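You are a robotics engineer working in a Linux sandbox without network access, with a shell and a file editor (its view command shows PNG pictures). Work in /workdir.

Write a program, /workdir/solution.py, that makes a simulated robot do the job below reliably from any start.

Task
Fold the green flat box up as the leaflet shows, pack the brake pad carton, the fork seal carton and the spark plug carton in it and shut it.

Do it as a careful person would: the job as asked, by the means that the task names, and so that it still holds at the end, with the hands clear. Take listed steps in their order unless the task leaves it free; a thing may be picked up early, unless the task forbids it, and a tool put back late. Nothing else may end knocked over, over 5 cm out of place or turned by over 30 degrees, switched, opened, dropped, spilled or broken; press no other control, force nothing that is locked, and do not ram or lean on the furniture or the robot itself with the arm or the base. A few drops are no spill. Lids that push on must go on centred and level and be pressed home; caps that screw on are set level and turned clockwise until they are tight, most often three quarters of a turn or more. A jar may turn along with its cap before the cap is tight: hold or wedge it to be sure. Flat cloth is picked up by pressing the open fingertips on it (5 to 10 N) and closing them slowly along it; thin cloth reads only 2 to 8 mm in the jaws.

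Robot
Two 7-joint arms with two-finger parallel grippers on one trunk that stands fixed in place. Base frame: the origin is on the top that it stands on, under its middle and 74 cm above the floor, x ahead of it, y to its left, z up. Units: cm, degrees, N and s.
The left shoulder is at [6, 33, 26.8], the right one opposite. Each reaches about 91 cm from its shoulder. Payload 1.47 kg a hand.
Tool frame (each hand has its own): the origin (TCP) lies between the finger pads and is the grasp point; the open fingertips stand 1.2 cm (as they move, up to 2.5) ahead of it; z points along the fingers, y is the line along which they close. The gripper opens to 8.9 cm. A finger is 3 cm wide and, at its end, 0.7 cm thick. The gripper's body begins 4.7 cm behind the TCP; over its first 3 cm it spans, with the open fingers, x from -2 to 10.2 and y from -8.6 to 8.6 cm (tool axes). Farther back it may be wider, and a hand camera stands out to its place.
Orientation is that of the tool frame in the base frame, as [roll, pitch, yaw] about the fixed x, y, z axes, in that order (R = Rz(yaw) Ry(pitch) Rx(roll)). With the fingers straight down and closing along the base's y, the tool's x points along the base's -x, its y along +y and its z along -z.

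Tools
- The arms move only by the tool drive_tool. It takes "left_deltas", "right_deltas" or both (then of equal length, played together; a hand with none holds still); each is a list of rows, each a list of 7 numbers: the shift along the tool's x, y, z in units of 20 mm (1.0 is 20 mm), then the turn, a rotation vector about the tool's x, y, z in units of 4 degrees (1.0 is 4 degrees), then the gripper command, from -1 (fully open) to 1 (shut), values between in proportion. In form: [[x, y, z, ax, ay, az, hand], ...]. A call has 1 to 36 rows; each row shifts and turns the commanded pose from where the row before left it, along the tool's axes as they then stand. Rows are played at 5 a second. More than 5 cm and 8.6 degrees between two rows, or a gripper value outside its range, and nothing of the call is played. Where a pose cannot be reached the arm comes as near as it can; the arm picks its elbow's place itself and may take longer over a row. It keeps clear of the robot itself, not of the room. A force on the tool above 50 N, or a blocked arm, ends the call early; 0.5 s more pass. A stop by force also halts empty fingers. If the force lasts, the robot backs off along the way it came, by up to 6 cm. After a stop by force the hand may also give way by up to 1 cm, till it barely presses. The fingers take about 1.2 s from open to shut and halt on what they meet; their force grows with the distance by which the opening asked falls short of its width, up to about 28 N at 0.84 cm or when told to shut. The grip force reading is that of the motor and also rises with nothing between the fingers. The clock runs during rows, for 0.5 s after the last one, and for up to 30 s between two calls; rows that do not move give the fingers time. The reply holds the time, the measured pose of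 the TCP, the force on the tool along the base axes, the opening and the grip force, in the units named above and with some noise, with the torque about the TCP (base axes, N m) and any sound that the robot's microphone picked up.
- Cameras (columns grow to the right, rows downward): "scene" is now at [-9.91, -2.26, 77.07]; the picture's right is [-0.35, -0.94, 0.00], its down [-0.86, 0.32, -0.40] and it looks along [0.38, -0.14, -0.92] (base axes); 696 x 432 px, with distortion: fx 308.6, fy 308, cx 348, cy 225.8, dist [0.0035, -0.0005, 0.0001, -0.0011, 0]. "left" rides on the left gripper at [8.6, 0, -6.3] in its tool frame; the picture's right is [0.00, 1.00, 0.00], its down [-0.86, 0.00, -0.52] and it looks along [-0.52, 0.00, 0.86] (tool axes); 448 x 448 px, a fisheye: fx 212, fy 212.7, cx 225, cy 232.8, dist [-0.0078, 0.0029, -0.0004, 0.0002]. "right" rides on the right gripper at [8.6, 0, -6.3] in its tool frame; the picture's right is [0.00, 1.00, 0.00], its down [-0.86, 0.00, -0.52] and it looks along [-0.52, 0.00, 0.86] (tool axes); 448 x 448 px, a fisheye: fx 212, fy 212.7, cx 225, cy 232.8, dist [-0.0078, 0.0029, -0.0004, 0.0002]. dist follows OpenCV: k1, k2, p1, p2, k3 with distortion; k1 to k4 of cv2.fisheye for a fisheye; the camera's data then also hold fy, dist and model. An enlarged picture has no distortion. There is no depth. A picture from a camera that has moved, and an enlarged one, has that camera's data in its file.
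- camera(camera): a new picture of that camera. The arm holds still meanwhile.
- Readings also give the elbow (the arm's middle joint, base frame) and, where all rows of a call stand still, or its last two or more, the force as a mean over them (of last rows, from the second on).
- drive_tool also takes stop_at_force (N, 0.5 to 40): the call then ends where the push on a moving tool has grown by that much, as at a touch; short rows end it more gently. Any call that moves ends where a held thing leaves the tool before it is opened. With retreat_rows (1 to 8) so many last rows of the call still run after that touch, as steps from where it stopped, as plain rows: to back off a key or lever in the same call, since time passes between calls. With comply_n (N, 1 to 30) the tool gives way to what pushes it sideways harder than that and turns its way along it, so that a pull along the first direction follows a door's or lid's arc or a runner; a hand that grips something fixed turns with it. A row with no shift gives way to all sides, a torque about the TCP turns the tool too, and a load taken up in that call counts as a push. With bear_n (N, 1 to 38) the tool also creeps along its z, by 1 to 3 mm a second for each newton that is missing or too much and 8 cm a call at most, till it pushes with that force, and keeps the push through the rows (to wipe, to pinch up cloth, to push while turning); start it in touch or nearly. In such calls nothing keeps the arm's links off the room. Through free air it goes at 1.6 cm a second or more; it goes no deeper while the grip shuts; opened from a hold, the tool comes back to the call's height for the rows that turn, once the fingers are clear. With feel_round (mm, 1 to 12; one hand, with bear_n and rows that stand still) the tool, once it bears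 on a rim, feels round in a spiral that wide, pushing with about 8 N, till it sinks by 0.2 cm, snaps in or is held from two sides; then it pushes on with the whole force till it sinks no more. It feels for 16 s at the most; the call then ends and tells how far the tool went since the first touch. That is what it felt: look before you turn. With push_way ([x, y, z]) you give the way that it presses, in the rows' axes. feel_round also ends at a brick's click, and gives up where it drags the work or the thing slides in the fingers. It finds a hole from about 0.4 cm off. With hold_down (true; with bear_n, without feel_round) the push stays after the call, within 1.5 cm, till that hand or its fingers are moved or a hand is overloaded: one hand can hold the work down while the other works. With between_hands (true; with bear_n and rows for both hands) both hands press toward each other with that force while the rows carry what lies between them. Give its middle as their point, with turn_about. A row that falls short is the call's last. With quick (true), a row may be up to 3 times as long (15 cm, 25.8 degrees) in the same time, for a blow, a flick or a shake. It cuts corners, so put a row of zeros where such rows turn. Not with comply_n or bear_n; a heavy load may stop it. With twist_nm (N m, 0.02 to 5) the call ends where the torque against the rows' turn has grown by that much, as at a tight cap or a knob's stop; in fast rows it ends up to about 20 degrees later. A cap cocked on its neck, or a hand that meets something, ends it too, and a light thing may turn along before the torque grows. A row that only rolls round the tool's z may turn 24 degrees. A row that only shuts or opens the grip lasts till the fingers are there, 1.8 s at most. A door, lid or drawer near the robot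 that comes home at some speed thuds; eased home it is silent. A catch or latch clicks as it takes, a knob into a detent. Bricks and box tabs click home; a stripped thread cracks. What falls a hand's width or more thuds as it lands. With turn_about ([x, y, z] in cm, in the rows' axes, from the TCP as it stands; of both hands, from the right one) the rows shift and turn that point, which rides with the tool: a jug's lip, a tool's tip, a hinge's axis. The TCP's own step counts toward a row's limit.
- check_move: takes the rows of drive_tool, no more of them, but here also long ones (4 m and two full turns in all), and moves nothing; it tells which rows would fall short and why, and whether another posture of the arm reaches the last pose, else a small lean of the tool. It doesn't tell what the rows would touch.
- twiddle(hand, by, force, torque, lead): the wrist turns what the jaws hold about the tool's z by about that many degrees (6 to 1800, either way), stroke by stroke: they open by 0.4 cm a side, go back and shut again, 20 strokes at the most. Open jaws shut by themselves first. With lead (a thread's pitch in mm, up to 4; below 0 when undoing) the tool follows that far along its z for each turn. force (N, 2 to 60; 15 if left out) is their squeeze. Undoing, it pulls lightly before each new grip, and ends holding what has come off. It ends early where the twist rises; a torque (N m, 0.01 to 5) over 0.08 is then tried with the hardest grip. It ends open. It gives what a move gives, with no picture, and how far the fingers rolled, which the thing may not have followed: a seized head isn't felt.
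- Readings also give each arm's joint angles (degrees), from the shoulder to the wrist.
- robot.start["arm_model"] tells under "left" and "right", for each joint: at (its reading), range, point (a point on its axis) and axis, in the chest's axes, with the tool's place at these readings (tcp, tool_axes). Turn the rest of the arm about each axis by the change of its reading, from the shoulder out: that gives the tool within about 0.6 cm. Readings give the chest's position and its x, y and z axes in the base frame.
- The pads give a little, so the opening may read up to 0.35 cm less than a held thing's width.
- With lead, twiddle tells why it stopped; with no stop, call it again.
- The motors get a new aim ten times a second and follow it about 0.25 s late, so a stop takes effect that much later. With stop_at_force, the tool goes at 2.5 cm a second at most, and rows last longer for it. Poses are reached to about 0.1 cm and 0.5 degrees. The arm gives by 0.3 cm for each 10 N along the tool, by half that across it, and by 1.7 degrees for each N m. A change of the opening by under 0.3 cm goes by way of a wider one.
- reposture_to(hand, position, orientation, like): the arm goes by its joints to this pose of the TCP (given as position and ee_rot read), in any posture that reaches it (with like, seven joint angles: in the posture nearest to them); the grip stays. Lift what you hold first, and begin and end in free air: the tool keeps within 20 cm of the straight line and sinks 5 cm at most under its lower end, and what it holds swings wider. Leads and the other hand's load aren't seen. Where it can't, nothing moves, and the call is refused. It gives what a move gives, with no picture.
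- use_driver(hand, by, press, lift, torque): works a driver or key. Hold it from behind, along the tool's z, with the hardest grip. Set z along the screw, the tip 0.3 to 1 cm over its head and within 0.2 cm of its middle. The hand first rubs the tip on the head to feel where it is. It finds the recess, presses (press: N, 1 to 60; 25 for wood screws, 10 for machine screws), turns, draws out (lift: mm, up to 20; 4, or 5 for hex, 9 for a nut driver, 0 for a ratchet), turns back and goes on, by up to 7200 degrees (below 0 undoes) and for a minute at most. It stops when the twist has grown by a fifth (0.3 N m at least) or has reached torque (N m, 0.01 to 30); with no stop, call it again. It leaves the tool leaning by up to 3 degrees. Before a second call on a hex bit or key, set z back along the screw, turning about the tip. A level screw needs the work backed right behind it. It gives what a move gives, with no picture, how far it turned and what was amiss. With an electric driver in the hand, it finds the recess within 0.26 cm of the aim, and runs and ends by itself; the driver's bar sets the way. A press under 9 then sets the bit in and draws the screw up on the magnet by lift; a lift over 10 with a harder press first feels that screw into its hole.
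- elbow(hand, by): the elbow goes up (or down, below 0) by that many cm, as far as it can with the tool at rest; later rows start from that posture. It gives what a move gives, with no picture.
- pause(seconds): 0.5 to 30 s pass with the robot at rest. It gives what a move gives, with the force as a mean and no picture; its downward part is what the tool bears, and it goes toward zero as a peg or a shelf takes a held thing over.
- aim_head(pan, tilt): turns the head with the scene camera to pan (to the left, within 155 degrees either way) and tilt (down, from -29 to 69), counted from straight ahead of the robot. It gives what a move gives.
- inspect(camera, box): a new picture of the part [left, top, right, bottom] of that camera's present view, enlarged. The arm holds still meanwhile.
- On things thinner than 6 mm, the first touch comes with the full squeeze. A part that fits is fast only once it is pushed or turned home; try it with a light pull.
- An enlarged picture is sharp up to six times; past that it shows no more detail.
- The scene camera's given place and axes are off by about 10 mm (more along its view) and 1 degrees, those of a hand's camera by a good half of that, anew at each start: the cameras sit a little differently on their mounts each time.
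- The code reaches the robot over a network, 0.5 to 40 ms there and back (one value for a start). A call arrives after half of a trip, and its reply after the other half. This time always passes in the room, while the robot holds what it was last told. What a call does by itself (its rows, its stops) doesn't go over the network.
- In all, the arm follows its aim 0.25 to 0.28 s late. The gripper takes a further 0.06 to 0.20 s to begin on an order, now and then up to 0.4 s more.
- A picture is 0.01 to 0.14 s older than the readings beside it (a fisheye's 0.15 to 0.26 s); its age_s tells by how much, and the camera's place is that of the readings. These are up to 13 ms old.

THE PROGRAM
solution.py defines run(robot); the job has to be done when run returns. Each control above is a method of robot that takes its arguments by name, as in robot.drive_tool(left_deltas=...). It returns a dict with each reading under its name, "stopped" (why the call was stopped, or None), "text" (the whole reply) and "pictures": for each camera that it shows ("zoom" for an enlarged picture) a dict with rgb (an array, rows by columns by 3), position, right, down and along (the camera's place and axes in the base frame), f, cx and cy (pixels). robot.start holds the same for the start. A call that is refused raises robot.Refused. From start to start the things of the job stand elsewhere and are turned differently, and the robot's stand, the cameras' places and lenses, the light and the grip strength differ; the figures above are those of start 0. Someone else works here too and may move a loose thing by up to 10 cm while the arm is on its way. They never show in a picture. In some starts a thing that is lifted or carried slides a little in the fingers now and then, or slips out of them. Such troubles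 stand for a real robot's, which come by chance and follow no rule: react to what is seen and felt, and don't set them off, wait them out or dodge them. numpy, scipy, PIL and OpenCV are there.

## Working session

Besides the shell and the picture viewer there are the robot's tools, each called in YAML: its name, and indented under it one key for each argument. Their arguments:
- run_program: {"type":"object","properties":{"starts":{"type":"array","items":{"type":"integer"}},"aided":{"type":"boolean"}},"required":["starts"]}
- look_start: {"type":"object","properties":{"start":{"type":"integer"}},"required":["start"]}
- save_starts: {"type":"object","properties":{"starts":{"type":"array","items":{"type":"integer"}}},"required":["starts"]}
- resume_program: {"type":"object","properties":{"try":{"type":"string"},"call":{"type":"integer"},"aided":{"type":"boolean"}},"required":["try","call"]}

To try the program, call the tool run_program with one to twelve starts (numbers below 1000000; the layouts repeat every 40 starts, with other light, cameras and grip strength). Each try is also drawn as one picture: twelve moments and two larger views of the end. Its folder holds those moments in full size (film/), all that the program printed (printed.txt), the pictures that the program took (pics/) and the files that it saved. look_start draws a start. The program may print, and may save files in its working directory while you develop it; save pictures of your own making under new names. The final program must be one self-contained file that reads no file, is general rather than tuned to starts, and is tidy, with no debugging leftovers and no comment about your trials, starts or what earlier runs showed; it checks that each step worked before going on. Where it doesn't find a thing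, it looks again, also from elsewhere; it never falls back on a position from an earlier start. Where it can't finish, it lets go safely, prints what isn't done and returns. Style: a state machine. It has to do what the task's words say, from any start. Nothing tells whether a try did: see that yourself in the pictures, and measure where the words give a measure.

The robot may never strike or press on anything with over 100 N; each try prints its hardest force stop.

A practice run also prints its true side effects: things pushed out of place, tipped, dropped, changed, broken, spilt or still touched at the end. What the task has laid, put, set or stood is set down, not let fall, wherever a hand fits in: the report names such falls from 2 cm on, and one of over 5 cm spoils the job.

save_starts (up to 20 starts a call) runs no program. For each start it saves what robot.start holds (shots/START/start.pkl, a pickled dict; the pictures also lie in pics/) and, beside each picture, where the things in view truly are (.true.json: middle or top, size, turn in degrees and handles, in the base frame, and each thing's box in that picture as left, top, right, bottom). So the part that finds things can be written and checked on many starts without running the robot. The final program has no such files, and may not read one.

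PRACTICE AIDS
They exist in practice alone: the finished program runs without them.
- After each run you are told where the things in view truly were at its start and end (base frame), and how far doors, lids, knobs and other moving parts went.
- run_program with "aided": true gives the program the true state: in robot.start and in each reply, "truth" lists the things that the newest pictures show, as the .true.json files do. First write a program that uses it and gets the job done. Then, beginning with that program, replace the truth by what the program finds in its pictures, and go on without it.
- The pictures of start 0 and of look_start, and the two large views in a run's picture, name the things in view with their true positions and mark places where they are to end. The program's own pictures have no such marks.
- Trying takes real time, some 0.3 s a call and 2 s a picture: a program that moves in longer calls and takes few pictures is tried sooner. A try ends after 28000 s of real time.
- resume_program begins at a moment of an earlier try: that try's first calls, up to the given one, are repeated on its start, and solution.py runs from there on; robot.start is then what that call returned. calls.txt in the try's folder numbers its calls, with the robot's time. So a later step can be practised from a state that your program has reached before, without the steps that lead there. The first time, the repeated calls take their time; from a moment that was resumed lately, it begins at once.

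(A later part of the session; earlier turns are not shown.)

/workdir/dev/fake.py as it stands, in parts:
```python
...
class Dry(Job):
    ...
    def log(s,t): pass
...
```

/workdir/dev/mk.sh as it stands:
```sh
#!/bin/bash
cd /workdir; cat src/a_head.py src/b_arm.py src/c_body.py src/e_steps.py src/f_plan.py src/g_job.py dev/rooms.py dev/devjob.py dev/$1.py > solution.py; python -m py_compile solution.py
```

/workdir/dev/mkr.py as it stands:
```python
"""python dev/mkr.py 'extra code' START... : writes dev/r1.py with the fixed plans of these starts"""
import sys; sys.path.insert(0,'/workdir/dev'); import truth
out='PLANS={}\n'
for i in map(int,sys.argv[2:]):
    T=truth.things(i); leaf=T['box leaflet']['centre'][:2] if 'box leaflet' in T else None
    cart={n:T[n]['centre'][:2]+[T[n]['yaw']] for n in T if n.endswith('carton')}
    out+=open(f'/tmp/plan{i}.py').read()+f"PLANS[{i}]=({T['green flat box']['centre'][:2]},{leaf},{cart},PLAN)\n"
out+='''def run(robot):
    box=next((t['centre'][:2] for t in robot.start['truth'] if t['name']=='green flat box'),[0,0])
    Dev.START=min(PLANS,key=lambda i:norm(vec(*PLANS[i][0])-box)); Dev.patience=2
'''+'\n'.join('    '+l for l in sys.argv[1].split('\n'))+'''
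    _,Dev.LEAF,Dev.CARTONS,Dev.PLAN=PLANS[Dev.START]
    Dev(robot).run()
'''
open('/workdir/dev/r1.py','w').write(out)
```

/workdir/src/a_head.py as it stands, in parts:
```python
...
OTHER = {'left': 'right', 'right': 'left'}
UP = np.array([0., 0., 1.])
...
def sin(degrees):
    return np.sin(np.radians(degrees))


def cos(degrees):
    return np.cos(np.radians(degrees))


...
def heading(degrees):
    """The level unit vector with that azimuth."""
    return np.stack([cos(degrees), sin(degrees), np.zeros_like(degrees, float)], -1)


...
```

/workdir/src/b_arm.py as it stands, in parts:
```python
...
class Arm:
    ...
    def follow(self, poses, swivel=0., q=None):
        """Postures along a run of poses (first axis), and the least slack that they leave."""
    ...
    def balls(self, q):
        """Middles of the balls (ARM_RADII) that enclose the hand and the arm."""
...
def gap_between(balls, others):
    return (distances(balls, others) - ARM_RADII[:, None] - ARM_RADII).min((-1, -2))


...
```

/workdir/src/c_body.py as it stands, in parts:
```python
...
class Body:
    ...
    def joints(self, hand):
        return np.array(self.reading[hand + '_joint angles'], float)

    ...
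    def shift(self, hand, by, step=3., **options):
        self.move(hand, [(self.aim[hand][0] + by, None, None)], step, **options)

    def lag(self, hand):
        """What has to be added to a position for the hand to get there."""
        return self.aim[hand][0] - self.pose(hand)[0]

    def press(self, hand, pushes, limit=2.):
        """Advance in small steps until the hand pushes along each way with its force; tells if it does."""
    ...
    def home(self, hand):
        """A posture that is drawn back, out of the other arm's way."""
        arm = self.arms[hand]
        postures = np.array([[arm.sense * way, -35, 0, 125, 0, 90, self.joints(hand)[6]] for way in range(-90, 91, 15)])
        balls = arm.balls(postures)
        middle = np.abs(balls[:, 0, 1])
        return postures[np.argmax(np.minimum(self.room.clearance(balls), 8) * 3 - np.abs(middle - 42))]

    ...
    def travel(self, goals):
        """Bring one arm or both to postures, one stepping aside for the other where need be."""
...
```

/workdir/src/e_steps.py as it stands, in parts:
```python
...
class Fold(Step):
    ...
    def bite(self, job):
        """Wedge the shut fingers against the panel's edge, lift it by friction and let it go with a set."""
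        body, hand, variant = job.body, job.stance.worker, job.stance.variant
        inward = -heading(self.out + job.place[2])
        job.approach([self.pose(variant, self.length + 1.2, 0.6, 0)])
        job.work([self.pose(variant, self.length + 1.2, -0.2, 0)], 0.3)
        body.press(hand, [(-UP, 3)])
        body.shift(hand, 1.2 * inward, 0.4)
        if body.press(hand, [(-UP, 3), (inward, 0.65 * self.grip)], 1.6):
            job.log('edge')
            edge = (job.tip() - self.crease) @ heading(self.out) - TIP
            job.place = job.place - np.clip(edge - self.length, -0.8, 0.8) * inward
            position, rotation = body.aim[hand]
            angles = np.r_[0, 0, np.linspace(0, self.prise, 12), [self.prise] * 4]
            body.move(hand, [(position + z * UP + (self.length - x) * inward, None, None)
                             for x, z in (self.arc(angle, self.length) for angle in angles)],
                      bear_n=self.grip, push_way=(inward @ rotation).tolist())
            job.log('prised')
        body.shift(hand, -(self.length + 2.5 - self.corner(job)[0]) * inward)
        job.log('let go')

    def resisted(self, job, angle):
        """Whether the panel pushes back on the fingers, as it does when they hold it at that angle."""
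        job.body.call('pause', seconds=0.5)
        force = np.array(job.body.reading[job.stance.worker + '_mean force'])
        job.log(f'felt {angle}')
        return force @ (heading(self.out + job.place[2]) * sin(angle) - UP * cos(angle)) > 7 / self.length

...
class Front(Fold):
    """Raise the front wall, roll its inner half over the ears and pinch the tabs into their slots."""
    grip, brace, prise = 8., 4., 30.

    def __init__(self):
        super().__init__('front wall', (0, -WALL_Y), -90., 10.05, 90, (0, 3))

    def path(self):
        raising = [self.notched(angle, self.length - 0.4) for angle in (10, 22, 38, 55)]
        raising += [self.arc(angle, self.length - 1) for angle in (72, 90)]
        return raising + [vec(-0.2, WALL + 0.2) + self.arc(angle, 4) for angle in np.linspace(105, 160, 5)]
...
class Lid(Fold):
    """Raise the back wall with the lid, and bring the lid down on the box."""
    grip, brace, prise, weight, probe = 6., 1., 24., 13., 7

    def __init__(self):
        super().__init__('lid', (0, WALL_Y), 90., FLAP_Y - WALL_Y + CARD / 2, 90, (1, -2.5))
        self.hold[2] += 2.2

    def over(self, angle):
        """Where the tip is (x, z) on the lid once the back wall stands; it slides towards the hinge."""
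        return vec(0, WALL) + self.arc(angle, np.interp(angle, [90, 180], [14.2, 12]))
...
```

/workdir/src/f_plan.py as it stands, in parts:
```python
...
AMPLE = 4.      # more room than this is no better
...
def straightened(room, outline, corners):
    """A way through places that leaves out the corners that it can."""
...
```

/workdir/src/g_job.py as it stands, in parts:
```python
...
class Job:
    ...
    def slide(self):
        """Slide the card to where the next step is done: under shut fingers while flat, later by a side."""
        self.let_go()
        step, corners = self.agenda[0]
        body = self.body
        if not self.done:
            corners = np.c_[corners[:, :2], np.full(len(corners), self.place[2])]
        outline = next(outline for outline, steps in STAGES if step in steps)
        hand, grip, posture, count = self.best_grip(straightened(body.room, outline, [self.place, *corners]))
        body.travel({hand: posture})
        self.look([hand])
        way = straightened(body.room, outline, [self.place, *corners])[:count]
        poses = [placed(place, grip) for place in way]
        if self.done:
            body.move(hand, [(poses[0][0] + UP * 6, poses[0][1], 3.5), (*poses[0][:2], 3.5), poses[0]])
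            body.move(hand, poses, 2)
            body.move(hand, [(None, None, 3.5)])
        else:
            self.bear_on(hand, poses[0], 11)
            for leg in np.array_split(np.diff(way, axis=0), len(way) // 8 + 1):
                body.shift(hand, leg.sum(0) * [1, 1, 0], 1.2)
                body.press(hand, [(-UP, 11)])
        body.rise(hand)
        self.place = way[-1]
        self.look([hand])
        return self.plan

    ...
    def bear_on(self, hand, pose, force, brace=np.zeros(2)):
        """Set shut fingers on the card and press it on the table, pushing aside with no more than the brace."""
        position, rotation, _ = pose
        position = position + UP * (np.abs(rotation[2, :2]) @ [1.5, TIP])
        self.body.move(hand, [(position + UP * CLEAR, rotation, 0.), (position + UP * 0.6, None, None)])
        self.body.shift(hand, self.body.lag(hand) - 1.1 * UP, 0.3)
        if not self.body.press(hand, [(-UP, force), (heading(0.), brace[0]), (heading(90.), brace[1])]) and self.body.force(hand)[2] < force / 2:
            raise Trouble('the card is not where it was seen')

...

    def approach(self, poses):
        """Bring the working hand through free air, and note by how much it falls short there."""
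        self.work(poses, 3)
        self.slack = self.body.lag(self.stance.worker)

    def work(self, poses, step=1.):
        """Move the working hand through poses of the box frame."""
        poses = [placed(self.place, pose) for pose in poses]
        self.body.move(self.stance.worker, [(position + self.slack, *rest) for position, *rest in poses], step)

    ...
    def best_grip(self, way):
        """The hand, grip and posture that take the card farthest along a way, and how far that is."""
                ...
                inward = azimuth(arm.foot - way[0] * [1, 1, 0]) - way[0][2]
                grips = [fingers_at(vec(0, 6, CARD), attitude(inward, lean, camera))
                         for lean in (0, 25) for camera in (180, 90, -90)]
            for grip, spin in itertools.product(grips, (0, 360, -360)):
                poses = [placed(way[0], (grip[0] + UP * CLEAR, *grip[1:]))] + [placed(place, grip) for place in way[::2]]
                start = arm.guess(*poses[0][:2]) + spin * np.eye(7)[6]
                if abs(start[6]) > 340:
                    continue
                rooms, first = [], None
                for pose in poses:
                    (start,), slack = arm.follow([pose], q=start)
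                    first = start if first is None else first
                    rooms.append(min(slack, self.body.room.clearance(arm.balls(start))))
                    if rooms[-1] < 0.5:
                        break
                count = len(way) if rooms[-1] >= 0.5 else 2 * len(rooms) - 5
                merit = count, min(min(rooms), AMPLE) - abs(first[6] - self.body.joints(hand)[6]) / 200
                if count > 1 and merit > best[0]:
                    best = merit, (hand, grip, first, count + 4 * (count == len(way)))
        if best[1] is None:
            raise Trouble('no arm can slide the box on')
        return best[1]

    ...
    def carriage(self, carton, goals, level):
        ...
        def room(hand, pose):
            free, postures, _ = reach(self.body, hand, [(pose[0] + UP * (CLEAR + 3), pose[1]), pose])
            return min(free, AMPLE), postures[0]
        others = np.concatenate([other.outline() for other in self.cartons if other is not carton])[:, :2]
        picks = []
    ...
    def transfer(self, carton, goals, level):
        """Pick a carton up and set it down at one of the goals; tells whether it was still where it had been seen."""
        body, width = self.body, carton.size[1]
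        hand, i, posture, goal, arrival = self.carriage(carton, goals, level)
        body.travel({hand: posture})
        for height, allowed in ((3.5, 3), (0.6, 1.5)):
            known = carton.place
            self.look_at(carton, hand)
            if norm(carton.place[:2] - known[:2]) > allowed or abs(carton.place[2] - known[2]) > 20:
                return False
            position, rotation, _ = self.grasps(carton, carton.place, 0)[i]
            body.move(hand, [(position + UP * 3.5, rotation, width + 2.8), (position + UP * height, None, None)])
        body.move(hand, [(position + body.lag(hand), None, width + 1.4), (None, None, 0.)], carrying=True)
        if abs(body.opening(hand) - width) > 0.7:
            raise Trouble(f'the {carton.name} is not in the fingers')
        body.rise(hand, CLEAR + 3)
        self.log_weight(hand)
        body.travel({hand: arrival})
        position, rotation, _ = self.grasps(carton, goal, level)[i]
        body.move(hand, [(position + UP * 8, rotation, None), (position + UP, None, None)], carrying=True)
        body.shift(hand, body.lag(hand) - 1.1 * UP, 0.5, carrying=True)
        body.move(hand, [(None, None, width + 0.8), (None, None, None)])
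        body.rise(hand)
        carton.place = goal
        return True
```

```bash
cd /workdir; export OMP_NUM_THREADS=1 OPENBLAS_NUM_THREADS=1
python - <<'EOF'
import re
p='src/e_steps.py'; s=open(p).read()
s=s.replace('''        job.work([self.pose(variant, self.length + 1.2, -0.2, 0)], 0.3)
        body.press(hand, [(-UP, 3)])
        body.shift(hand, 1.2 * inward, 0.4)
        if body.press(hand, [(-UP, 3), (inward, 0.65 * self.grip)], 1.6):
''','''        job.approach([self.pose(variant, self.length + 1.2, 0.25, 0)], 0.2)
        job.work([self.pose(variant, self.length + 1.2, 0.02, 0)], 0.1)
        body.shift(hand, 1.2 * inward, 0.3)
        job.log('in')
        if body.press(hand, [(-UP, 1.5), (inward, 0.85 * self.grip)], 1.8):
''')
s=s.replace("grip, brace, prise = 8., 4., 30.","grip, prise = 10., 34.")
s=s.replace("grip, brace, prise, weight, probe = 6., 1., 24., 13., 7","grip, brace, prise, weight, probe = 9., 3., 24., 15., 7")
s=s.replace("job.log(f'felt {angle}')","job.log(f'felt {angle} {force @ (heading(self.out + job.place[2]) * sin(angle) - UP * cos(angle)):.1f}')")
open(p,'w').write(s)
p='src/g_job.py'; s=open(p).read()
s=s.replace('''    def approach(self, poses):
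        """Bring the working hand through free air, and note by how much it falls short there."""
        self.work(poses, 3)''','''    def approach(self, poses, step=3.):
        """Bring the working hand through free air, and note by how much it falls short there."""
        self.work(poses, step)''')
s=s.replace("self.body.lag(hand) - 1.1 * UP, 0.3)\n        if not","self.body.lag(hand) - 1.1 * UP, 0.2)\n        if not")
s=s.replace('''        hand, grip, posture, count = self.best_grip(straightened(body.room, outline, [self.place, *corners]))
        body.travel({hand: posture})
''','''        hand, grip, postures, count = self.best_grip(straightened(body.room, outline, [self.place, *corners]))
        body.make_room(hand, postures)
        body.travel({hand: postures[0]})
''')
s=s.replace('''                rooms, first = [], None
                for pose in poses:
                    (start,), slack = arm.follow([pose], q=start)
                    first = start if first is None else first
''','''                rooms, postures = [], []
                for pose in poses:
                    (start,), slack = arm.follow([pose], q=start)
                    postures.append(start)
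''')
s=s.replace("abs(first[6] - self.body.joints(hand)[6])","abs(postures[0][6] - self.body.joints(hand)[6])")
s=s.replace("(hand, grip, first, count","(hand, grip, np.array(postures), count")
s=s.replace("return min(free, AMPLE), postures[0]\n        others","return min(free, AMPLE), postures\n        others")
s=s.replace('''        body.travel({hand: posture})
        for height''','''        body.make_room(hand, np.r_[posture, arrival])
        body.travel({hand: posture[0]})
        for height''')
s=s.replace("body.travel({hand: arrival})","body.travel({hand: arrival[0]})")
open(p,'w').write(s)
p='src/c_body.py'; s=open(p).read()
s+='''
    def make_room(self, hand, postures):
        """Send the other arm home if it stands near any of these postures."""
        other = OTHER[hand]
        if gap_between(self.arms[hand].balls(postures), self.arms[other].balls(self.joints(other))).min() < 4:
            self.travel({other: self.home(other)})
'''
open(p,'w').write(s)
EOF
python dev/mkr.py "pass" 8; dev/mk.sh r1; timeout 400 python dev/fake.py 8
```

```text
start 8 [ 45. -57. -42.] chart 123s: f[45.  3.] s[21.  3.] b[33. 15.] ->[ 36. -42. -42.]. RS. ->[ 36. -42. -82.] LS. RFE. RBE. ->[  36.  -24. -142.] LFE. LBE. FW. LLW. RLW. LF C L. | done 12 robot 536s calls 236 cpu 150s []
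```

run_program:
  starts: [8,48]
  aided: true

```text
start 8: the program ran to its end; ended at 566 s after 387 calls; force stops 0; side effects: none; picture: runs/047_start8/film.png
truly, at the start (base frame, cm): green flat box middle [45.3, -57.2, 0.2], turned -42.0 degrees; brake pad carton middle [38.1, -23.2, 1.1], turned 88.0 degrees; green flat box inside top [45.4, -57.1, 0.3], turned -42.0 degrees; fork seal carton middle [49.4, -25.4, 1.0], turned -25.0 degrees; spark plug carton middle [31.3, -40.5, 1.2], turned 74.0 degrees; green flat box inner wall middle [34.6, -69.1, 0.2], turned to 0.0 degrees (shut 90.0, open 0.0); green flat box left front ear middle [29.2, -57.1, 0.2], turned to -0.0 degrees (shut 90.0, open 0.0); green flat box wall top middle [36.4, -67.1, 0.2], turned to -0.0 degrees (shut 90.0, open 0.0); green flat box front wall middle [38.2, -65.1, 0.2], turned to -0.0 degrees (shut 90.0, open 0.0); box leaflet middle [75.3, -17.6, 13.3], turned -45.0 degrees; green flat box left lid wing middle [51.1, -34.3, 0.2], turned to 0.0 degrees (shut 90.0, open 0.0); green flat box left side middle [36.3, -49.1, 0.2], turned to 0.0 degrees (shut 90.0, open 0.0); green flat box right front ear middle [47.0, -73.3, 0.2], turned to -0.0 degrees (shut 90.0, open 0.0); green flat box left back ear middle [43.4, -41.3, 0.2], turned to 0.0 degrees (shut 90.0, open 0.0); green flat box lid flap middle [65.6, -34.8, 0.2], turned to 0.0 degrees (shut 90.0, open 0.0)
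truly, at the end (base frame, cm): green flat box middle [35.7, -23.5, 0.2], turned -141.0 degrees; brake pad carton middle [45.2, -12.5, 1.1], turned 49.0 degrees; green flat box inside top [35.8, -23.6, 0.3], turned -141.0 degrees; fork seal carton middle [44.8, 3.2, 1.0], turned 153.0 degrees; spark plug carton middle [20.9, 3.0, 1.2], turned 74.0 degrees; green flat box inner wall middle [25.7, -11.0, 0.2], turned to -0.0 degrees (shut 90.0, open 0.0); green flat box left back ear middle [46.5, -25.3, 2.8], turned to 82.0 degrees (shut 90.0, open 0.0); green flat box left side middle [43.4, -17.3, 2.6], turned to 83.3 degrees (shut 90.0, open 0.0); green flat box right back ear middle [35.1, -34.5, 2.9], turned to 81.8 degrees (shut 90.0, open 0.0); green flat box wall top middle [27.4, -13.1, 0.2], turned to -0.0 degrees (shut 90.0, open 0.0); green flat box back wall middle [42.3, -31.7, 0.2], turned to 0.0 degrees (shut 90.0, open 0.0); green flat box right side middle [27.9, -29.7, 2.5], turned to 80.9 degrees (shut 90.0, open 0.0); green flat box front wall middle [29.1, -15.2, 0.2], turned to 0.0 degrees (shut 90.0, open 0.0); green flat box left front ear middle [36.2, -12.8, 2.9], turned to 86.0 degrees (shut 90.0, open 0.0); green flat box right front ear middle [24.9, -21.5, 3.0], turned to 80.8 degrees (shut 90.0, open 0.0); green flat box lid middle [48.6, -39.6, 0.2], turned to -0.0 degrees (shut 90.0, open 0.0)
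truly, parts that move: green flat box inner wall turns from 90 (shut) to 0 (open) degrees: 0 at the start, -0.2 to 0.1 on the way, -0 at the end; green flat box left front ear turns from 90 (shut) to 0 (open) degrees: -0 at the start, -16.3 to 148.9 on the way, 86 at the end; green flat box wall top turns from 90 (shut) to 0 (open) degrees: -0 at the start, -0.3 to -0 on the way, -0 at the end; green flat box front wall turns from 90 (shut) to 0 (open) degrees: -0 at the start, -0 to 0.3 on the way, 0 at the end; green flat box left lid wing turns from 90 (shut) to 0 (open) degrees: 0 at the start, 0 to 0 on the way, 0 at the end; green flat box left side turns from 90 (shut) to 0 (open) degrees: 0 at the start, 0 to 141.9 on the way, 83.3 at the end; green flat box right front ear turns from 90 (shut) to 0 (open) degrees: -0 at the start, -17.7 to 141.5 on the way, 80.8 at the end; green flat box left back ear turns from 90 (shut) to 0 (open) degrees: 0 at the start, -16.2 to 143.1 on the way, 82 at the end
e
t490 #331 == fold front wall [  36.   -23.9 -141. ]
  in       t507 r tip[ -0.11 -18.82  -0.02] F[-0.3 -1.8  4.1] H[ 1.  3. 15.] w0.0 | [35.9, -23.7, 0.2] -141 t0 LBE=82 LFE=86 LS=83 RBE=82 RFE=81 RS=81
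  edge     t509 r tip[ -0.1  -18.73   0.  ] F[-0.2 -7.6  1.7] H[ 1.  4. 14.] w0.0 | [35.9, -23.7, 0.2] -141 t0 LBE=82 LFE=86 LS=83 RBE=82 RFE=81 RS=81
  prised   t513 r tip[  0.04 -15.58   5.61] F[-0.3 -1.2  0.2] H[ 1.  4. 15.] w0.0 | [35.9, -23.7, 0.2] -141 t0 LBE=82 LFE=86 LS=83 RBE=82 RFE=81 RS=81
  let go   t514 r tip[  0.06 -21.34   5.54] F[-0.5 -0.4 -0.5] H[ 0.  3. 14.] w0.0 | [35.9, -23.7, 0.2] -141 t0 LBE=82 LFE=86 LS=83 RBE=82 RFE=81 RS=81
  felt 55 -0.1 t521 r tip[ -0.02 -14.49   6.94] F[ 0.6 -0.6 -1.5] H[ 1.  4. 14.] w0.0 | [35.8, -23.7, 0.2] -141 t0 LBE=82 LFE=86 LS=83 RBE=82 RFE=81 RS=81
  in       t528 r tip[ -0.2  -18.93  -0.02] F[ 0.9 -5.5  3.4] H[ 1.  3. 15.] w0.0 | [35.8, -23.7, 0.2] -141 t0 LBE=82 LFE=86 LS=83 RBE=82 RFE=81 RS=81
  edge     t530 r tip[ -0.17 -18.84  -0.01] F[ 0.5 -7.9  0.5] H[ 0.  3. 14.] w0.0 | [35.9, -23.7, 0.2] -141 t0 LBE=82 LFE=86 LS=83 RBE=82 RFE=81 RS=81
  prised   t535 r tip[ -0.21 -15.52   5.67] F[-0.4  0.9  0.3] H[ 0.  3. 15.] w0.0 | [35.9, -23.7, 0.2] -141 t0 LBE=82 LFE=86 LS=83 RBE=82 RFE=81 RS=81
  let go   t536 r tip[ -0.43 -21.49   5.72] F[ 0.1 -0.3 -0.5] H[ 1.  4. 14.] w0.0 | [35.9, -23.7, 0.2] -141 t0 LBE=82 LFE=86 LS=83 RBE=82 RFE=81 RS=81
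  felt 55 -0.2 t543 r tip[  0.29 -14.39   6.94] F[ 0.5 -0.2  0.5] H[ 1.  4. 14.] w0.0 | [35.9, -23.7, 0.2] -141 t0 LBE=82 LFE=86 LS=83 RBE=82 RFE=81 RS=81
  in       t549 r tip[ -0.1  -18.95   0.  ] F[-0.  -2.3 -0.2] H[ 0.  3. 15.] w0.0 | [35.9, -23.7, 0.2] -141 t0 LBE=82 LFE=86 LS=83 RBE=82 RFE=81 RS=81
  edge     t550 r tip[ -0.12 -18.9   -0.01] F[ 1.7 -8.1  2.3] H[-0.  4. 15.] w0.0 | [35.9, -23.7, 0.2] -141 t0 LBE=82 LFE=86 LS=83 RBE=82 RFE=81 RS=81
  prised   t555 r tip[ -0.1  -15.43   5.57] F[ 1.   0.6 -1.1] H[ 1.  4. 14.] w0.0 | [35.9, -23.7, 0.2] -141 t0 LBE=82 LFE=86 LS=83 RBE=82 RFE=81 RS=81
  let go   t556 r tip[ -0.24 -21.29   5.65] F[-0.7 -0.2  0.1] H[ 1.  3. 14.] w0.0 | [35.9, -23.7, 0.2] -141 t0 LBE=82 LFE=86 LS=83 RBE=82 RFE=81 RS=81
  felt 55 -0.0 t563 r tip[  0.17 -14.51   7.11] F[-0.6 -0.3  0.2] H[ 1.  3. 14.] w0.0 | [35.9, -23.7, 0.2] -141 t0 LBE=82 LFE=86 LS=83 RBE=82 RFE=81 RS=81
fold: the front wall did not come off the table
not done: front wall
not done: left lid wing
not done: right lid wing
not done: lid flap
not done: cartons
not done: lid

start 48: the program ran to its end; ended at 763 s after 541 calls; force stops 0; side effects: none; picture: runs/047_start48/film.png
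truly, at the start (base frame, cm): green flat box middle [45.3, -57.2, 0.2], turned -42.0 degrees; brake pad carton middle [38.1, -23.2, 1.1], turned 88.0 degrees; green flat box inside top [45.4, -57.1, 0.3], turned -42.0 degrees; fork seal carton middle [49.4, -25.4, 1.0], turned -25.0 degrees; spark plug carton middle [31.3, -40.5, 1.2], turned 74.0 degrees; green flat box left back ear middle [43.4, -41.3, 0.2], turned to 0.0 degrees (shut 90.0, open 0.0); green flat box left side middle [36.4, -49.1, 0.2], turned to 0.0 degrees (shut 90.0, open 0.0); green flat box left lid wing middle [51.1, -34.3, 0.2], turned to 0.0 degrees (shut 90.0, open 0.0); green flat box back wall middle [52.4, -49.4, 0.2], turned to -0.0 degrees (shut 90.0, open 0.0); green flat box left front ear middle [29.2, -57.1, 0.2], turned to -0.0 degrees (shut 90.0, open 0.0); green flat box lid middle [59.1, -41.9, 0.2], turned to 0.0 degrees (shut 90.0, open 0.0); green flat box front wall middle [38.2, -65.1, 0.2], turned to -0.0 degrees (shut 90.0, open 0.0); green flat box wall top middle [36.4, -67.1, 0.2], turned to -0.0 degrees (shut 90.0, open 0.0); green flat box lid flap middle [65.6, -34.8, 0.2], turned to 0.0 degrees (shut 90.0, open 0.0); box leaflet middle [75.3, -17.6, 13.3], turned -45.0 degrees; green flat box inner wall middle [34.6, -69.1, 0.2], turned to 0.0 degrees (shut 90.0, open 0.0)
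truly, at the end (base frame, cm): green flat box middle [36.6, -23.4, 0.2], turned -142.0 degrees; green flat box inside top [36.8, -23.5, 0.3], turned -142.0 degrees; fork seal carton middle [45.1, 3.0, 1.0], turned -25.0 degrees; spark plug carton middle [21.1, 3.2, 1.2], turned 74.0 degrees; green flat box lid middle [49.4, -39.6, 0.2], turned to 0.0 degrees (shut 90.0, open 0.0); green flat box right lid wing middle [42.5, -45.5, 2.0], turned to 93.5 degrees (shut 90.0, open 0.0); green flat box lid flap middle [55.4, -47.1, 0.2], turned to 0.1 degrees (shut 90.0, open 0.0); green flat box back wall middle [43.2, -31.7, 0.2], turned to -0.0 degrees (shut 90.0, open 0.0); green flat box right back ear middle [36.0, -34.4, 2.9], turned to 81.2 degrees (shut 90.0, open 0.0); green flat box left lid wing middle [56.7, -34.2, 2.0], turned to 93.9 degrees (shut 90.0, open 0.0); green flat box left back ear middle [47.5, -25.3, 2.9], turned to 81.8 degrees (shut 90.0, open 0.0); green flat box right side middle [28.8, -29.6, 2.5], turned to 81.9 degrees (shut 90.0, open 0.0); green flat box left side middle [44.5, -17.2, 2.6], turned to 82.5 degrees (shut 90.0, open 0.0); green flat box right front ear middle [25.9, -21.3, 2.9], turned to 80.4 degrees (shut 90.0, open 0.0); green flat box inner wall middle [30.1, -15.2, 6.8], turned to 1.2 degrees (shut 90.0, open 0.0); green flat box left front ear middle [37.1, -12.6, 2.9], turned to 82.5 degrees (shut 90.0, open 0.0)
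truly, parts that move: green flat box left back ear turns from 90 (shut) to 0 (open) degrees: 0 at the start, -11.1 to 143 on the way, 81.8 at the end; green flat box left side turns from 90 (shut) to 0 (open) degrees: 0 at the start, 0 to 139.8 on the way, 82.5 at the end; green flat box left lid wing turns from 90 (shut) to 0 (open) degrees: 0 at the start, 0 to 158.8 on the way, 93.9 at the end; green flat box back wall turns from 90 (shut) to 0 (open) degrees: -0 at the start, -0.1 to 0.1 on the way, -0 at the end; green flat box left front ear turns from 90 (shut) to 0 (open) degrees: -0 at the start, -11.1 to 144.1 on the way, 82.5 at the end; green flat box lid turns from 90 (shut) to 0 (open) degrees: 0 at the start, -0.2 to 0.1 on the way, 0 at the end; green flat box front wall turns from 90 (shut) to 0 (open) degrees: -0 at the start, -0.1 to 94.6 on the way, 50.1 at the end; green flat box wall top turns from 90 (shut) to 0 (open) degrees: -0 at the start, -0.8 to 95.4 on the way, 54.5 at the end
RLW=6 RS=82 WT=54
  felt 55 7.5 t690 r tip[12.42 22.4   2.1 ] F[11.4 -2.9  4.8] H[-6. -1. 15.] w0.0 | [37.0, -23.5, 0.2] -142 t0 FW=50 IW=2 LBE=82 LFE=83 LLW=94 LS=83 RBE=81 RFE=81 RLW=42 RS=82 WT=54
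  lifted   t692 r tip[ 7.12 22.52  1.2 ] F[2.  1.5 4.7] H[-5. -0. 16.] w0.0 | [37.0, -23.5, 0.2] -141 t0 FW=50 IW=2 LBE=82 LFE=82 LLW=94 LS=83 RBE=81 RFE=81 RLW=154 RS=82 WT=54
  felt 160 4.1 t700 r tip[ 7.02 22.51  1.08] F[0.8 0.5 3.9] H[-5. -0. 16.] w0.0 | [37.0, -23.5, 0.2] -141 t0 FW=50 IW=2 LBE=82 LFE=82 LLW=94 LS=83 RBE=81 RFE=81 RLW=158 RS=82 WT=54
  left     t702 r tip[12.2  22.43  8.61] F[-0.4 -0.3 -0.3] H[-5.  0. 16.] w0.0 | [37.0, -23.5, 0.2] -141 t0 FW=50 IW=2 LBE=82 LFE=82 LLW=94 LS=83 RBE=81 RFE=81 RLW=94 RS=82 WT=54
t702 #486 == fold lid flap [  36.86  -23.39 -142.  ]
  in       t711 r tip[-0.12 32.96  0.2 ] F[ 0.9 -0.6  3. ] H[-6. -0. 16.] w0.0 | [37.0, -23.5, 0.2] -141 t0 FW=50 IW=2 LBE=82 LFE=82 LLW=94 LS=83 RBE=81 RFE=81 RLW=94 RS=82 WT=54
  let go   t718 r tip[-0.08 35.33  0.22] F[0.1 0.7 0.3] H[-6.  1. 15.] w0.0 | [37.0, -23.5, 0.2] -141 t0 FW=50 IW=2 LBE=82 LFE=82 LLW=94 LS=83 RBE=81 RFE=81 RLW=94 RS=82 WT=54
  felt 55 0.3 t724 r tip[-0.02 30.78  2.19] F[ 0.3 -0.1 -0.3] H[-5. -0. 14.] w0.0 | [37.0, -23.5, 0.2] -141 t0 FW=50 IW=2 LBE=82 LFE=82 LLW=94 LS=83 RBE=81 RFE=81 RLW=94 RS=82 WT=54
  in       t730 r tip[ 0.06 32.93  0.18] F[0.9 1.  2.5] H[-6.  0. 15.] w0.0 | [37.0, -23.5, 0.2] -142 t0 FW=50 IW=2 LBE=82 LFE=82 LLW=94 LS=83 RBE=81 RFE=80 RLW=94 RS=82 WT=54
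  let go   t736 r tip[ 0.23 35.33  0.2 ] F[-0.9 -0.5  0.1] H[-6. -0. 15.] w0.0 | [37.0, -23.5, 0.2] -142 t0 FW=50 IW=2 LBE=82 LFE=82 LLW=94 LS=83 RBE=81 RFE=80 RLW=94 RS=82 WT=54
  felt 55 -0.1 t742 r tip[-0.3  30.92  2.09] F[-0.5 -0.2  0.5] H[-6. -0. 16.] w0.0 | [36.9, -23.5, 0.2] -142 t0 FW=50 IW=2 LBE=82 LFE=82 LLW=94 LS=82 RBE=81 RFE=80 RLW=94 RS=82 WT=54
  in       t748 r tip[-0.02 32.93  0.19] F[0.3 0.8 1.9] H[-4.  0. 15.] w0.0 | [36.9, -23.5, 0.2] -142 t0 FW=50 IW=2 LBE=82 LFE=82 LLW=94 LS=82 RBE=81 RFE=80 RLW=94 RS=82 WT=54
  let go   t754 r tip[ 0.03 35.15  0.1 ] F[-1.2 -1.1 -0.6] H[-5. -0. 16.] w0.0 | [36.9, -23.5, 0.2] -142 t0 FW=50 IW=2 LBE=82 LFE=82 LLW=94 LS=82 RBE=81 RFE=80 RLW=94 RS=82 WT=54
  felt 55 -0.2 t759 r tip[ 0.07 31.1   2.19] F[-0.4 -0.3 -0.3] H[-5.  0. 15.] w0.0 | [36.9, -23.5, 0.2] -142 t0 FW=50 IW=2 LBE=82 LFE=82 LLW=94 LS=82 RBE=81 RFE=80 RLW=94 RS=82 WT=54
fold: the lid flap did not come off the table
not done: lid flap
not done: cartons
not done: lid
```

```bash
cd /workdir; cut -c1-200 runs/047_start48/printed.txt | sed -e 's/LBE=[-0-9]* //; s/RBE=[-0-9]* //; s/| \[[^]]*\] [-0-9]* /|/; s/   */ /g' | sed -n 1,110p | grep -v -E "weight|left  |held" | cut -c1-150 | tail -n +22
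```

```text
 prised t191 r tip[14.16 -0.06 2.77] F[10. -0.2 1.2] H[-8. 2. 16.] w0.01 |t0 RS=35
 let go t192 r tip[16.9 0.08 2.16] F[ 0.2 -0.4 -0.1] H[-7. 1. 15.] w0.01 |t0 RS=12
 felt 55 4.2 t198 r tip[13.2 -0.09 3.22] F[7.1 0. 2. ] H[-6. 1. 16.] w0.01 |t0 RS=52
 lifted t200 r tip[ 7.65 -0.05 2.58] F[ 3. -2.1 7.5] H[-7. 1. 16.] w0.01 |t0 RFE=-2 RS=136
 felt 147 9.0 t208 r tip[ 7.34 -0.06 2.23] F[ 6.2 -1.5 7.8] H[-6. 1. 16.] w0.01 |t0 RFE=-20 RS=143
 left t211 r tip[12.69 -0.12 8.87] F[ 0.1 0.1 -0.8] H[-5. -0. 15.] w0.01 |t0 RFE=-6 RS=84
t211 #157 == slide left side [ 37.25 -43.54 -43. ]
t226 #166 == fold left side [ 36.1 -42.3 -82. ]
 in t243 l tip[-15.14 -0.07 0.06] F[ 0.2 -0.3 0.5] H[ 3. -1. 14.] w0.01 |t0 RFE=-6 RS=84
 let go t251 l tip[-17.56 -0.09 0.13] F[0.3 0.4 0.1] H[ 3. -2. 14.] w0.01 |t0 RFE=-6 RS=84
 felt 55 -0.1 t257 l tip[-12.87 -0.1 2.99] F[-0.4 0.2 -0.6] H[ 3. -1. 14.] w0.01 |t0 RFE=-6 RS=84
 in t262 l tip[-15.14 0.05 0.25] F[ 0.2 -0.2 -0.9] H[ 3. -1. 14.] w0.01 |t0 RFE=-6 RS=84
 let go t269 l tip[-17.69 0.14 0.3 ] F[-0. -0.3 1.1] H[ 3. -1. 14.] w0.01 |t0 RFE=-6 RS=84
 felt 55 -0.1 t274 l tip[-12.6 0.13 2.73] F[-0.4 0.6 0.6] H[ 3. -0. 16.] w0.01 |t0 RFE=-6 RS=84
 in t281 l tip[-15.14 -0.03 0. ] F[-2.2 0.2 2.3] H[ 2. -1. 14.] w0.01 |t0 RFE=-6 RS=84
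 edge t282 l tip[-15.07 -0.02 -0.01] F[-8.4 -1.8 3.2] H[ 2. -1. 15.] w0.01 |t0 RFE=-6 RS=84
 prised t286 l tip[-11.23 0.04 2.39] F[0.4 0. 0. ] H[ 5. 1. 12.] w0.01 |t0 RFE=-6 RS=84
 let go t287 l tip[-17.48 -0.04 2.34] F[-0.1 -1.1 0.3] H[ 6. -0. 13.] w0.01 |t0 RFE=-6 RS=84
 felt 55 -0.4 t294 l tip[-12.65 -0.08 2.56] F[ 0.1 -0.5 0.5] H[ 4. 1. 12.] w0.01 |t0 RFE=-6 RS=84
fold: the left side did not come off the table
t298 #224 == fold left side [ 36.1 -42.33 -82. ]
 in t314 l tip[-15.17 -0.09 -0.01] F[-1.3 -0.4 0.5] H[ 4. 1. 15.] w0.01 |t0 RFE=-6 RS=84
 edge t316 l tip[-15.03 -0.02 -0.03] F[-8.7 -3.1 2.1] H[ 5. 1. 16.] w0.01 |t0 RFE=-6 RS=84
 prised t320 l tip[-14.37 0.23 2.24] F[-12. -1. 0.9] H[ 7. 1. 14.] w0.01 |t0 LS=28 RFE=-6 RS=84
 let go t321 l tip[-17. 0.17 2.45] F[ 0.2 -0.4 0.2] H[ 7. 1. 14.] w0.01 |t0 LS=8 RFE=-6 RS=84
 felt 55 5.8 t327 l tip[-13.11 0.02 2.87] F[-10.8 -1.8 5.9] H[ 7. 1. 13.] w0.01 |t0 LS=47 RFE=-6 RS=84
 lifted t329 l tip[-7.16 -0.02 2.69] F[-4. -0.9 6.1] H[ 7. 1. 14.] w0.01 |t0 LFE=-2 LS=136 RFE=-6 RS=84
 felt 147 7.8 t337 l tip[-7.03 0.01 2.47] F[-1.4 -1. 8.9] H[ 6. 1. 14.] w0.01 |t0 LFE=-11 LS=140 RFE=-6 RS=84
 left t340 l tip[-12.87 -0.15 9.14] F[-0.3 0.1 0.3] H[ 5. 0. 15.] w0.01 |t0 LS=82 RFE=-6 RS=84
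t340 #255 == fold right front ear [ 36.21 -42.47 -82. ]
 left t364 r tip[ 7.71 -10.91 8.96] F[ 0.4 -0.2 -0.2] H[-2. 4. 10.] w0.0 |t0 IW=1 LS=82 RFE=13 RS=84 WT=1
t364 #272 == fold right back ear [ 36.2 -42.5 -83. ]
t372 #277 == fold right back ear [ 39.8 -38.5 -84. ]
 left t390 r tip[ 7.81 11.28 9.27] F[ 0.7 -0.7 0.2] H[-3. 1. 10.] w0.0 |t0 IW=1 LS=82 RFE=13 RS=82 WT=1
t390 #289 == slide left front ear [ 39.8 -38.5 -84. ]
t407 #298 == fold left front ear [ 36.4 -24. -142. ]
 left t429 l tip[ -7.69 -11.29 9.13] F[-0.4 -0.6 -0.5] H[ 1. -1. 11.] w0.01 |t0 IW=1 LFE=83 LS=78 RFE=13 RS=82 WT=1
t429 #308 == fold left back ear [ 36.4 -24. -142. ]
 left t452 r tip[-7.58 10.95 9.2 ] F[-0.3 0.3 0.2] H[-2. -0. 8.] w0.01 |t0 IW=1 LFE=83 LS=80 RFE=13 RS=82 WT=1
t452 #322 == fold front wall [ 36.4 -24.1 -142. ]
 in t473 r tip[ 0.08 -18.86 -0.01] F[ 0.5 0.9 -0.2] H[ 0. 4. 14.] w0.01 |t0 IW=1 LFE=83 LS=80 RFE=13 RS=82 WT=1
 edge t475 r tip[ 0.03 -18.75 -0.01] F[ 0.7 -9.7 2.3] H[-0. 4. 12.] w0.01 |t0 IW=1 LFE=83 LS=80 RFE=13 RS=82 WT=1
 prised t479 r tip[ 0.13 -16.6 5.66] F[ 1.8 -5.7 1.2] H[ 1. 4. 13.] w0.01 |t0 FW=25 IW=13 LFE=83 LS=80 RFE=36 RS=51 WT=14
 let go t480 r tip[ 0.24 -21.15 5.46] F[ 0.3 -0.3 0. ] H[ 1. 5. 14.] w0.01 |t0 FW=5 LFE=83 LS=80 RFE=14 RS=68
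 felt 55 2.9 t487 r tip[ -0.21 -14.46 7.04] F[ 0.5 -4.7 1.8] H[-0. 5. 13.] w0.01 |t0 FW=36 IW=12 LFE=83 LS=80 RFE=47 RS=52 WT=22
 lifted t490 r tip[-0.11 -4.88 6.53] F[-1.3 -1.5 5.6] H[ 1. 4. 13.] w0.01 |t0 FW=95 IW=14 LFE=118 LS=78 RFE=114 RS=75 WT=48
 -3.2 -3.2 6.6 t491 r tip[-0.06 -5.01 6.59] F[-0.1 -1.8 3.9] H[ 1. 4. 14.] w0.01 |t0 FW=95 IW=12 LFE=115 LS=78 RFE=112 RS=76 WT=50
 -3.2 1.8 6.6 t493 r tip[-0.16 -7.46 6.6 ] F[-1.7 0.2 3.6] H[ 0. 5. 13.] w5.04 |t0 FW=93 IW=10 LFE=105 LS=78 RFE=106 RS=77 WT=48
 -3.2 1.8 5.4 t494 r tip[-0.31 -7.32 5.6 ] F[-1.5 2. 6.7] H[ 0. 4. 14.] w5.14 |t0 FW=93 IW=11 LFE=107 LS=79 RFE=107 RS=79 WT=53
 -3.2 1.8 4.2 t495 r tip[-0.27 -7.27 4.4 ] F[-2.4 0.6 5.5] H[ 0. 4. 14.] w5.25 |t0 FW=87 IW=12 LFE=101 LS=83 RFE=96 RS=85 WT=69
 -3.2 0.3 4.0 t496 r tip[-0.2 -6.7 4.12] F[-0.2 -1. 6. ] H[ 1. 4. 14.] w3.83 |t0 FW=91 IW=9 LFE=103 LS=84 RFE=98 RS=86 WT=68
 -3.2 0.3 2.6 t498 r tip[-0.3 -6.92 2.87] F[ 0. -5.3 9.1] H[-0. 4. 14.] w3.97 |t0 FW=91 IW=6 LFE=98 LS=84 RFE=94 RS=86 WT=63
 -3.2 0.3 1.2 t500 r tip[-0.34 -7.02 1.52] F[-2. -6.7 10. ] H[-1. 3. 14.] w4.11 |t0 FW=90 IW=10 LFE=98 LS=87 RFE=95 RS=88 WT=77
 -2.4 0.3 1.2 t501 r tip[-0.33 -7.33 1.4 ] F[-0.7 -3.2 9.8] H[ 1. 3. 14.] w3.56 |t0 FW=89 IW=9 LFE=95 LS=88 RFE=93 RS=88 WT=84
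 -1.6 0.3 1.2 t502 r tip[-0.32 -7.54 1.36] F[-3. -0.7 8.6] H[ 1. 3. 13.] w3.34 |t0 FW=88 IW=8 LFE=93 LS=89 RFE=91 RS=89 WT=88
 -0.9 0.2 1.2 t503 r tip[-0.33 -7.78 1.33] F[-3.7 2.6 6.6] H[ 1. 3. 13.] w3.34 |t0 FW=85 IW=8 LFE=89 LS=89 RFE=89 RS=89 WT=91
 -0.35 -0.35 1.2 t508 r tip[-0.31 -7.81 1.31] F[-2.9 0.1 6.8] H[ 1. 4. 14.] w3.35 |t0 FW=85 IW=8 LFE=89 LS=89 RFE=89 RS=89 WT=92
 pinched t512 r tip[-0.31 -7.81 1.31] F[-2.5 0.7 8.1] H[-0. 2. 14.] w3.35 |t0 FW=85 IW=8 LFE=89 LS=89 RFE=89 RS=89 WT=92
 opened t525 r tip[-0.32 -8.3 1.26] F[0.4 2.3 8.6] H[-1. 5. 14.] w3.6 |t0 FW=81 IW=8 LFE=89 LS=90 RFE=89 RS=90 WT=95
 left t526 r tip[-0.2 -8.59 8.89] F[-0.3 -0.2 -1. ] H[-1. 5. 14.] w3.11 |t0 FW=51 IW=2 LFE=83 LS=83 RFE=82 RS=84 WT=54
t526 #364 == fold left lid wing [ 36.37 -24.09 -142. ]
 in t557 r tip[-13.86 22.21 0.19] F[-0.8 -0.2 2.2] H[ 3. -2. 16.] w0.0 |t0 FW=50 IW=2 LFE=83 LS=83 RFE=82 RS=83 WT=54
 let go t563 r tip[-16.21 22.25 0.46] F[ 0.1 -0.3 0.2] H[ 4. -1. 15.] w0.0 |t0 FW=50 IW=2 LFE=83 LS=83 RFE=82 RS=83 WT=54
 felt 55 0.1 t570 r tip[-11.75 22.24 2.16] F[-0.8 0.3 -0.6] H[ 3. -1. 14.] w0.0 |t0 FW=50 IW=2 LFE=83 LS=83 RFE=81 RS=83 WT=54
 in t577 r tip[-13.92 22.08 -0.01] F[-2.2 -0.2 0.5] H[ 3. -1. 15.] w0.0 |t0 FW=50 IW=2 LFE=83 LS=83 RFE=81 RS=83 WT=54
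 edge t579 r tip[-13.83 22.11 0.02] F[-8.4 0.1 0.2] H[ 3. -2. 14.] w0.0 |t0 FW=50 IW=2 LFE=83 LS=83 RFE=81 RS=83 WT=54
 prised t583 r tip[-8.54 22.19 1.82] F[-0.4 0. -0.2] H[ 6. -1. 15.] w0.0 |t0 FW=50 IW=2 LFE=83 LS=83 RFE=81 RS=83 WT=54
 let go t585 r tip[-16.47 22.13 2.01] F[-0.3 -0. -1.2] H[ 5. -3. 15.] w0.0 |t0 FW=50 IW=2 LFE=83 LS=83 RFE=81 RS=83 WT=54
 felt 55 0.2 t592 r tip[-11.7 22.26 1.92] F[ 0.2 -0.1 -0.2] H[ 5. -2. 15.] w0.0 |t0 FW=50 IW=2 LFE=83 LS=83 RFE=81 RS=83 WT=54
 in t598 r tip[-13.98 22.17 -0.01] F[-0.5 -1.6 2.3] H[ 5. -2. 15.] w0.0 |t0 FW=50 IW=2 LFE=83 LS=83 RFE=81 RS=83 WT=54
 edge t601 r tip[-13.56 22.17 0.06] F[-9.6 0.9 0.2] H[ 5. -1. 13.] w0.0 |t0 FW=50 IW=2 LFE=83 LS=83 RFE=81 RS=83 WT=54
 prised t605 r tip[-12.98 22.21 2.18] F[-11.4 0.7 1.5] H[ 6. -1. 15.] w0.0 |t0 FW=50 IW=2 LFE=83 LLW=34 LS=83 RFE=81 RS=83 WT=54
 let go t606 r tip[-15.61 22.25 1.86] F[ 0.2 -0. 0.8] H[ 6. -0. 14.] w0.0 |t0 FW=50 IW=2 LFE=83 LLW=12 LS=83 RFE=81 RS=83 WT=54
 felt 55 5.0 t612 r tip[-12.2 21.9 2.47] F[-5.9 -1.4 0.5] H[ 6. -0. 14.] w0.0 |t0 FW=50 IW=2 LFE=83 LLW=51 LS=83 RFE=81 RS=83 WT=54
 lifted t614 r tip[-7.28 22.03 1.36] F[-1. -1.5 4.6] H[ 6. -1. 14.] w0.0 |t0 FW=50 IW=2 LFE=83 LLW=152 LS=83 RFE=81 RS=83 WT=54
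 felt 160 3.8 t622 r tip[-7.13 22.02 1.11] F[-1.5 -0.8 2.8] H[ 6. -1. 14.] w0.0 |t0 FW=50 IW=2 LFE=83 LLW=159 LS=83 RFE=81 RS=83 WT=54
 left t624 r tip[-12.2 22.02 8.88] F[0.3 0.1 0.1] H[ 6. -1. 14.] w0.0 |t0 FW=50 IW=2 LFE=83 LLW=94 LS=83 RFE=81 RS=83 WT=54
t624 #431 == fold right lid wing [ 35.95 -24.09 -142. ]
 in t635 r tip[13.83 22.25 -0.02] F[ 2.6 -0.7 4.7] H[ 5. -1. 15.] w0.0 |t0 FW=50 IW=2 LFE=83 LLW=94 LS=83 RFE=81 RS=82 WT=54
 edge t638 r tip[13.05 22.29 -0.01] F[8.6 1.1 2.6] H[-0. -2. 16.] w0.0 |t0 FW=50 IW=2 LFE=83 LLW=94 LS=83 RFE=81 RS=82 WT=54
 prised t642 r tip[ 9.61 22.24 1.93] F[-0.4 -0.1 0. ] H[-4. -3. 16.] w0.0 |t0 FW=50 IW=2 LFE=83 LLW=94 LS=83 RFE=81 RS=82 WT=54
```

```bash
cd /workdir; head -12 runs/047_start8/printed.txt | cut -c1-150; grep -n -E "==" runs/047_start8/printed.txt | tr '\n' ';' | cut -c1-1500
```

```text
t0 #0 == clear_way right side [ 45.3 -57.2 -42. ]
t10 #5 == clear_way right side [ 45.3 -57.2 -42. ]
   weight [-0.5 -0.1 -0.2]
t31 #19 == clear_way right side [ 45.3 -57.2 -42. ]
   weight [ 0.8  0.9 -0.6]
t52 #32 == clear_way right side [ 45.3 -57.2 -42. ]
   STOP row 4 (left hand): the held thing left the tool; the commanded pose is now
   weight [ 0.  -0.1 -0.1]
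t78 #48 == slide right side [ 45.3 -57.2 -42. ]
t95 #62 == slide right side [ 38.6 -45.3 -43. ]
t104 #72 == fold right side [ 37.4 -43.5 -43. ]
  in       t123 r tip[15.53 -0.01  0.14] F[ 6.2 -0.1  0.2] H[-6.  1. 15.] w0.02 | [37.7, -43.9, 0.2] -43 t0 RS=2
1:t0 #0 == clear_way right side [ 45.3 -57.2 -42. ];2:t10 #5 == clear_way right side [ 45.3 -57.2 -42. ];4:t31 #19 == clear_way right side [ 45.3 -57.2 -42. ];6:t52 #32 == clear_way right side [ 45.3 -57.2 -42. ];9:t78 #48 == slide right side [ 45.3 -57.2 -42. ];10:t95 #62 == slide right side [ 38.6 -45.3 -43. ];11:t104 #72 == fold right side [ 37.4 -43.5 -43. ];20:t150 #101 == slide left side [ 37.65 -43.74 -43.  ];21:t165 #110 == fold left side [ 36.4 -42.1 -82. ];30:t214 #143 == fold right front ear [ 36.42 -42.23 -82.  ];33:t238 #158 == fold right back ear [ 36.4 -42.1 -83. ];36:t263 #172 == slide left front ear [ 36.4 -42.2 -83. ];37:t280 #181 == fold left front ear [  36.2  -24.1 -142. ];40:t311 #198 == fold left back ear [  36.2  -24.1 -142. ];43:t336 #213 == fold front wall [  36.2  -24.1 -142. ];60:t420 #267 == fold front wall [  36.15  -24.16 -142.  ];71:t490 #331 == fold front wall [  36.   -23.9 -141. ];
```

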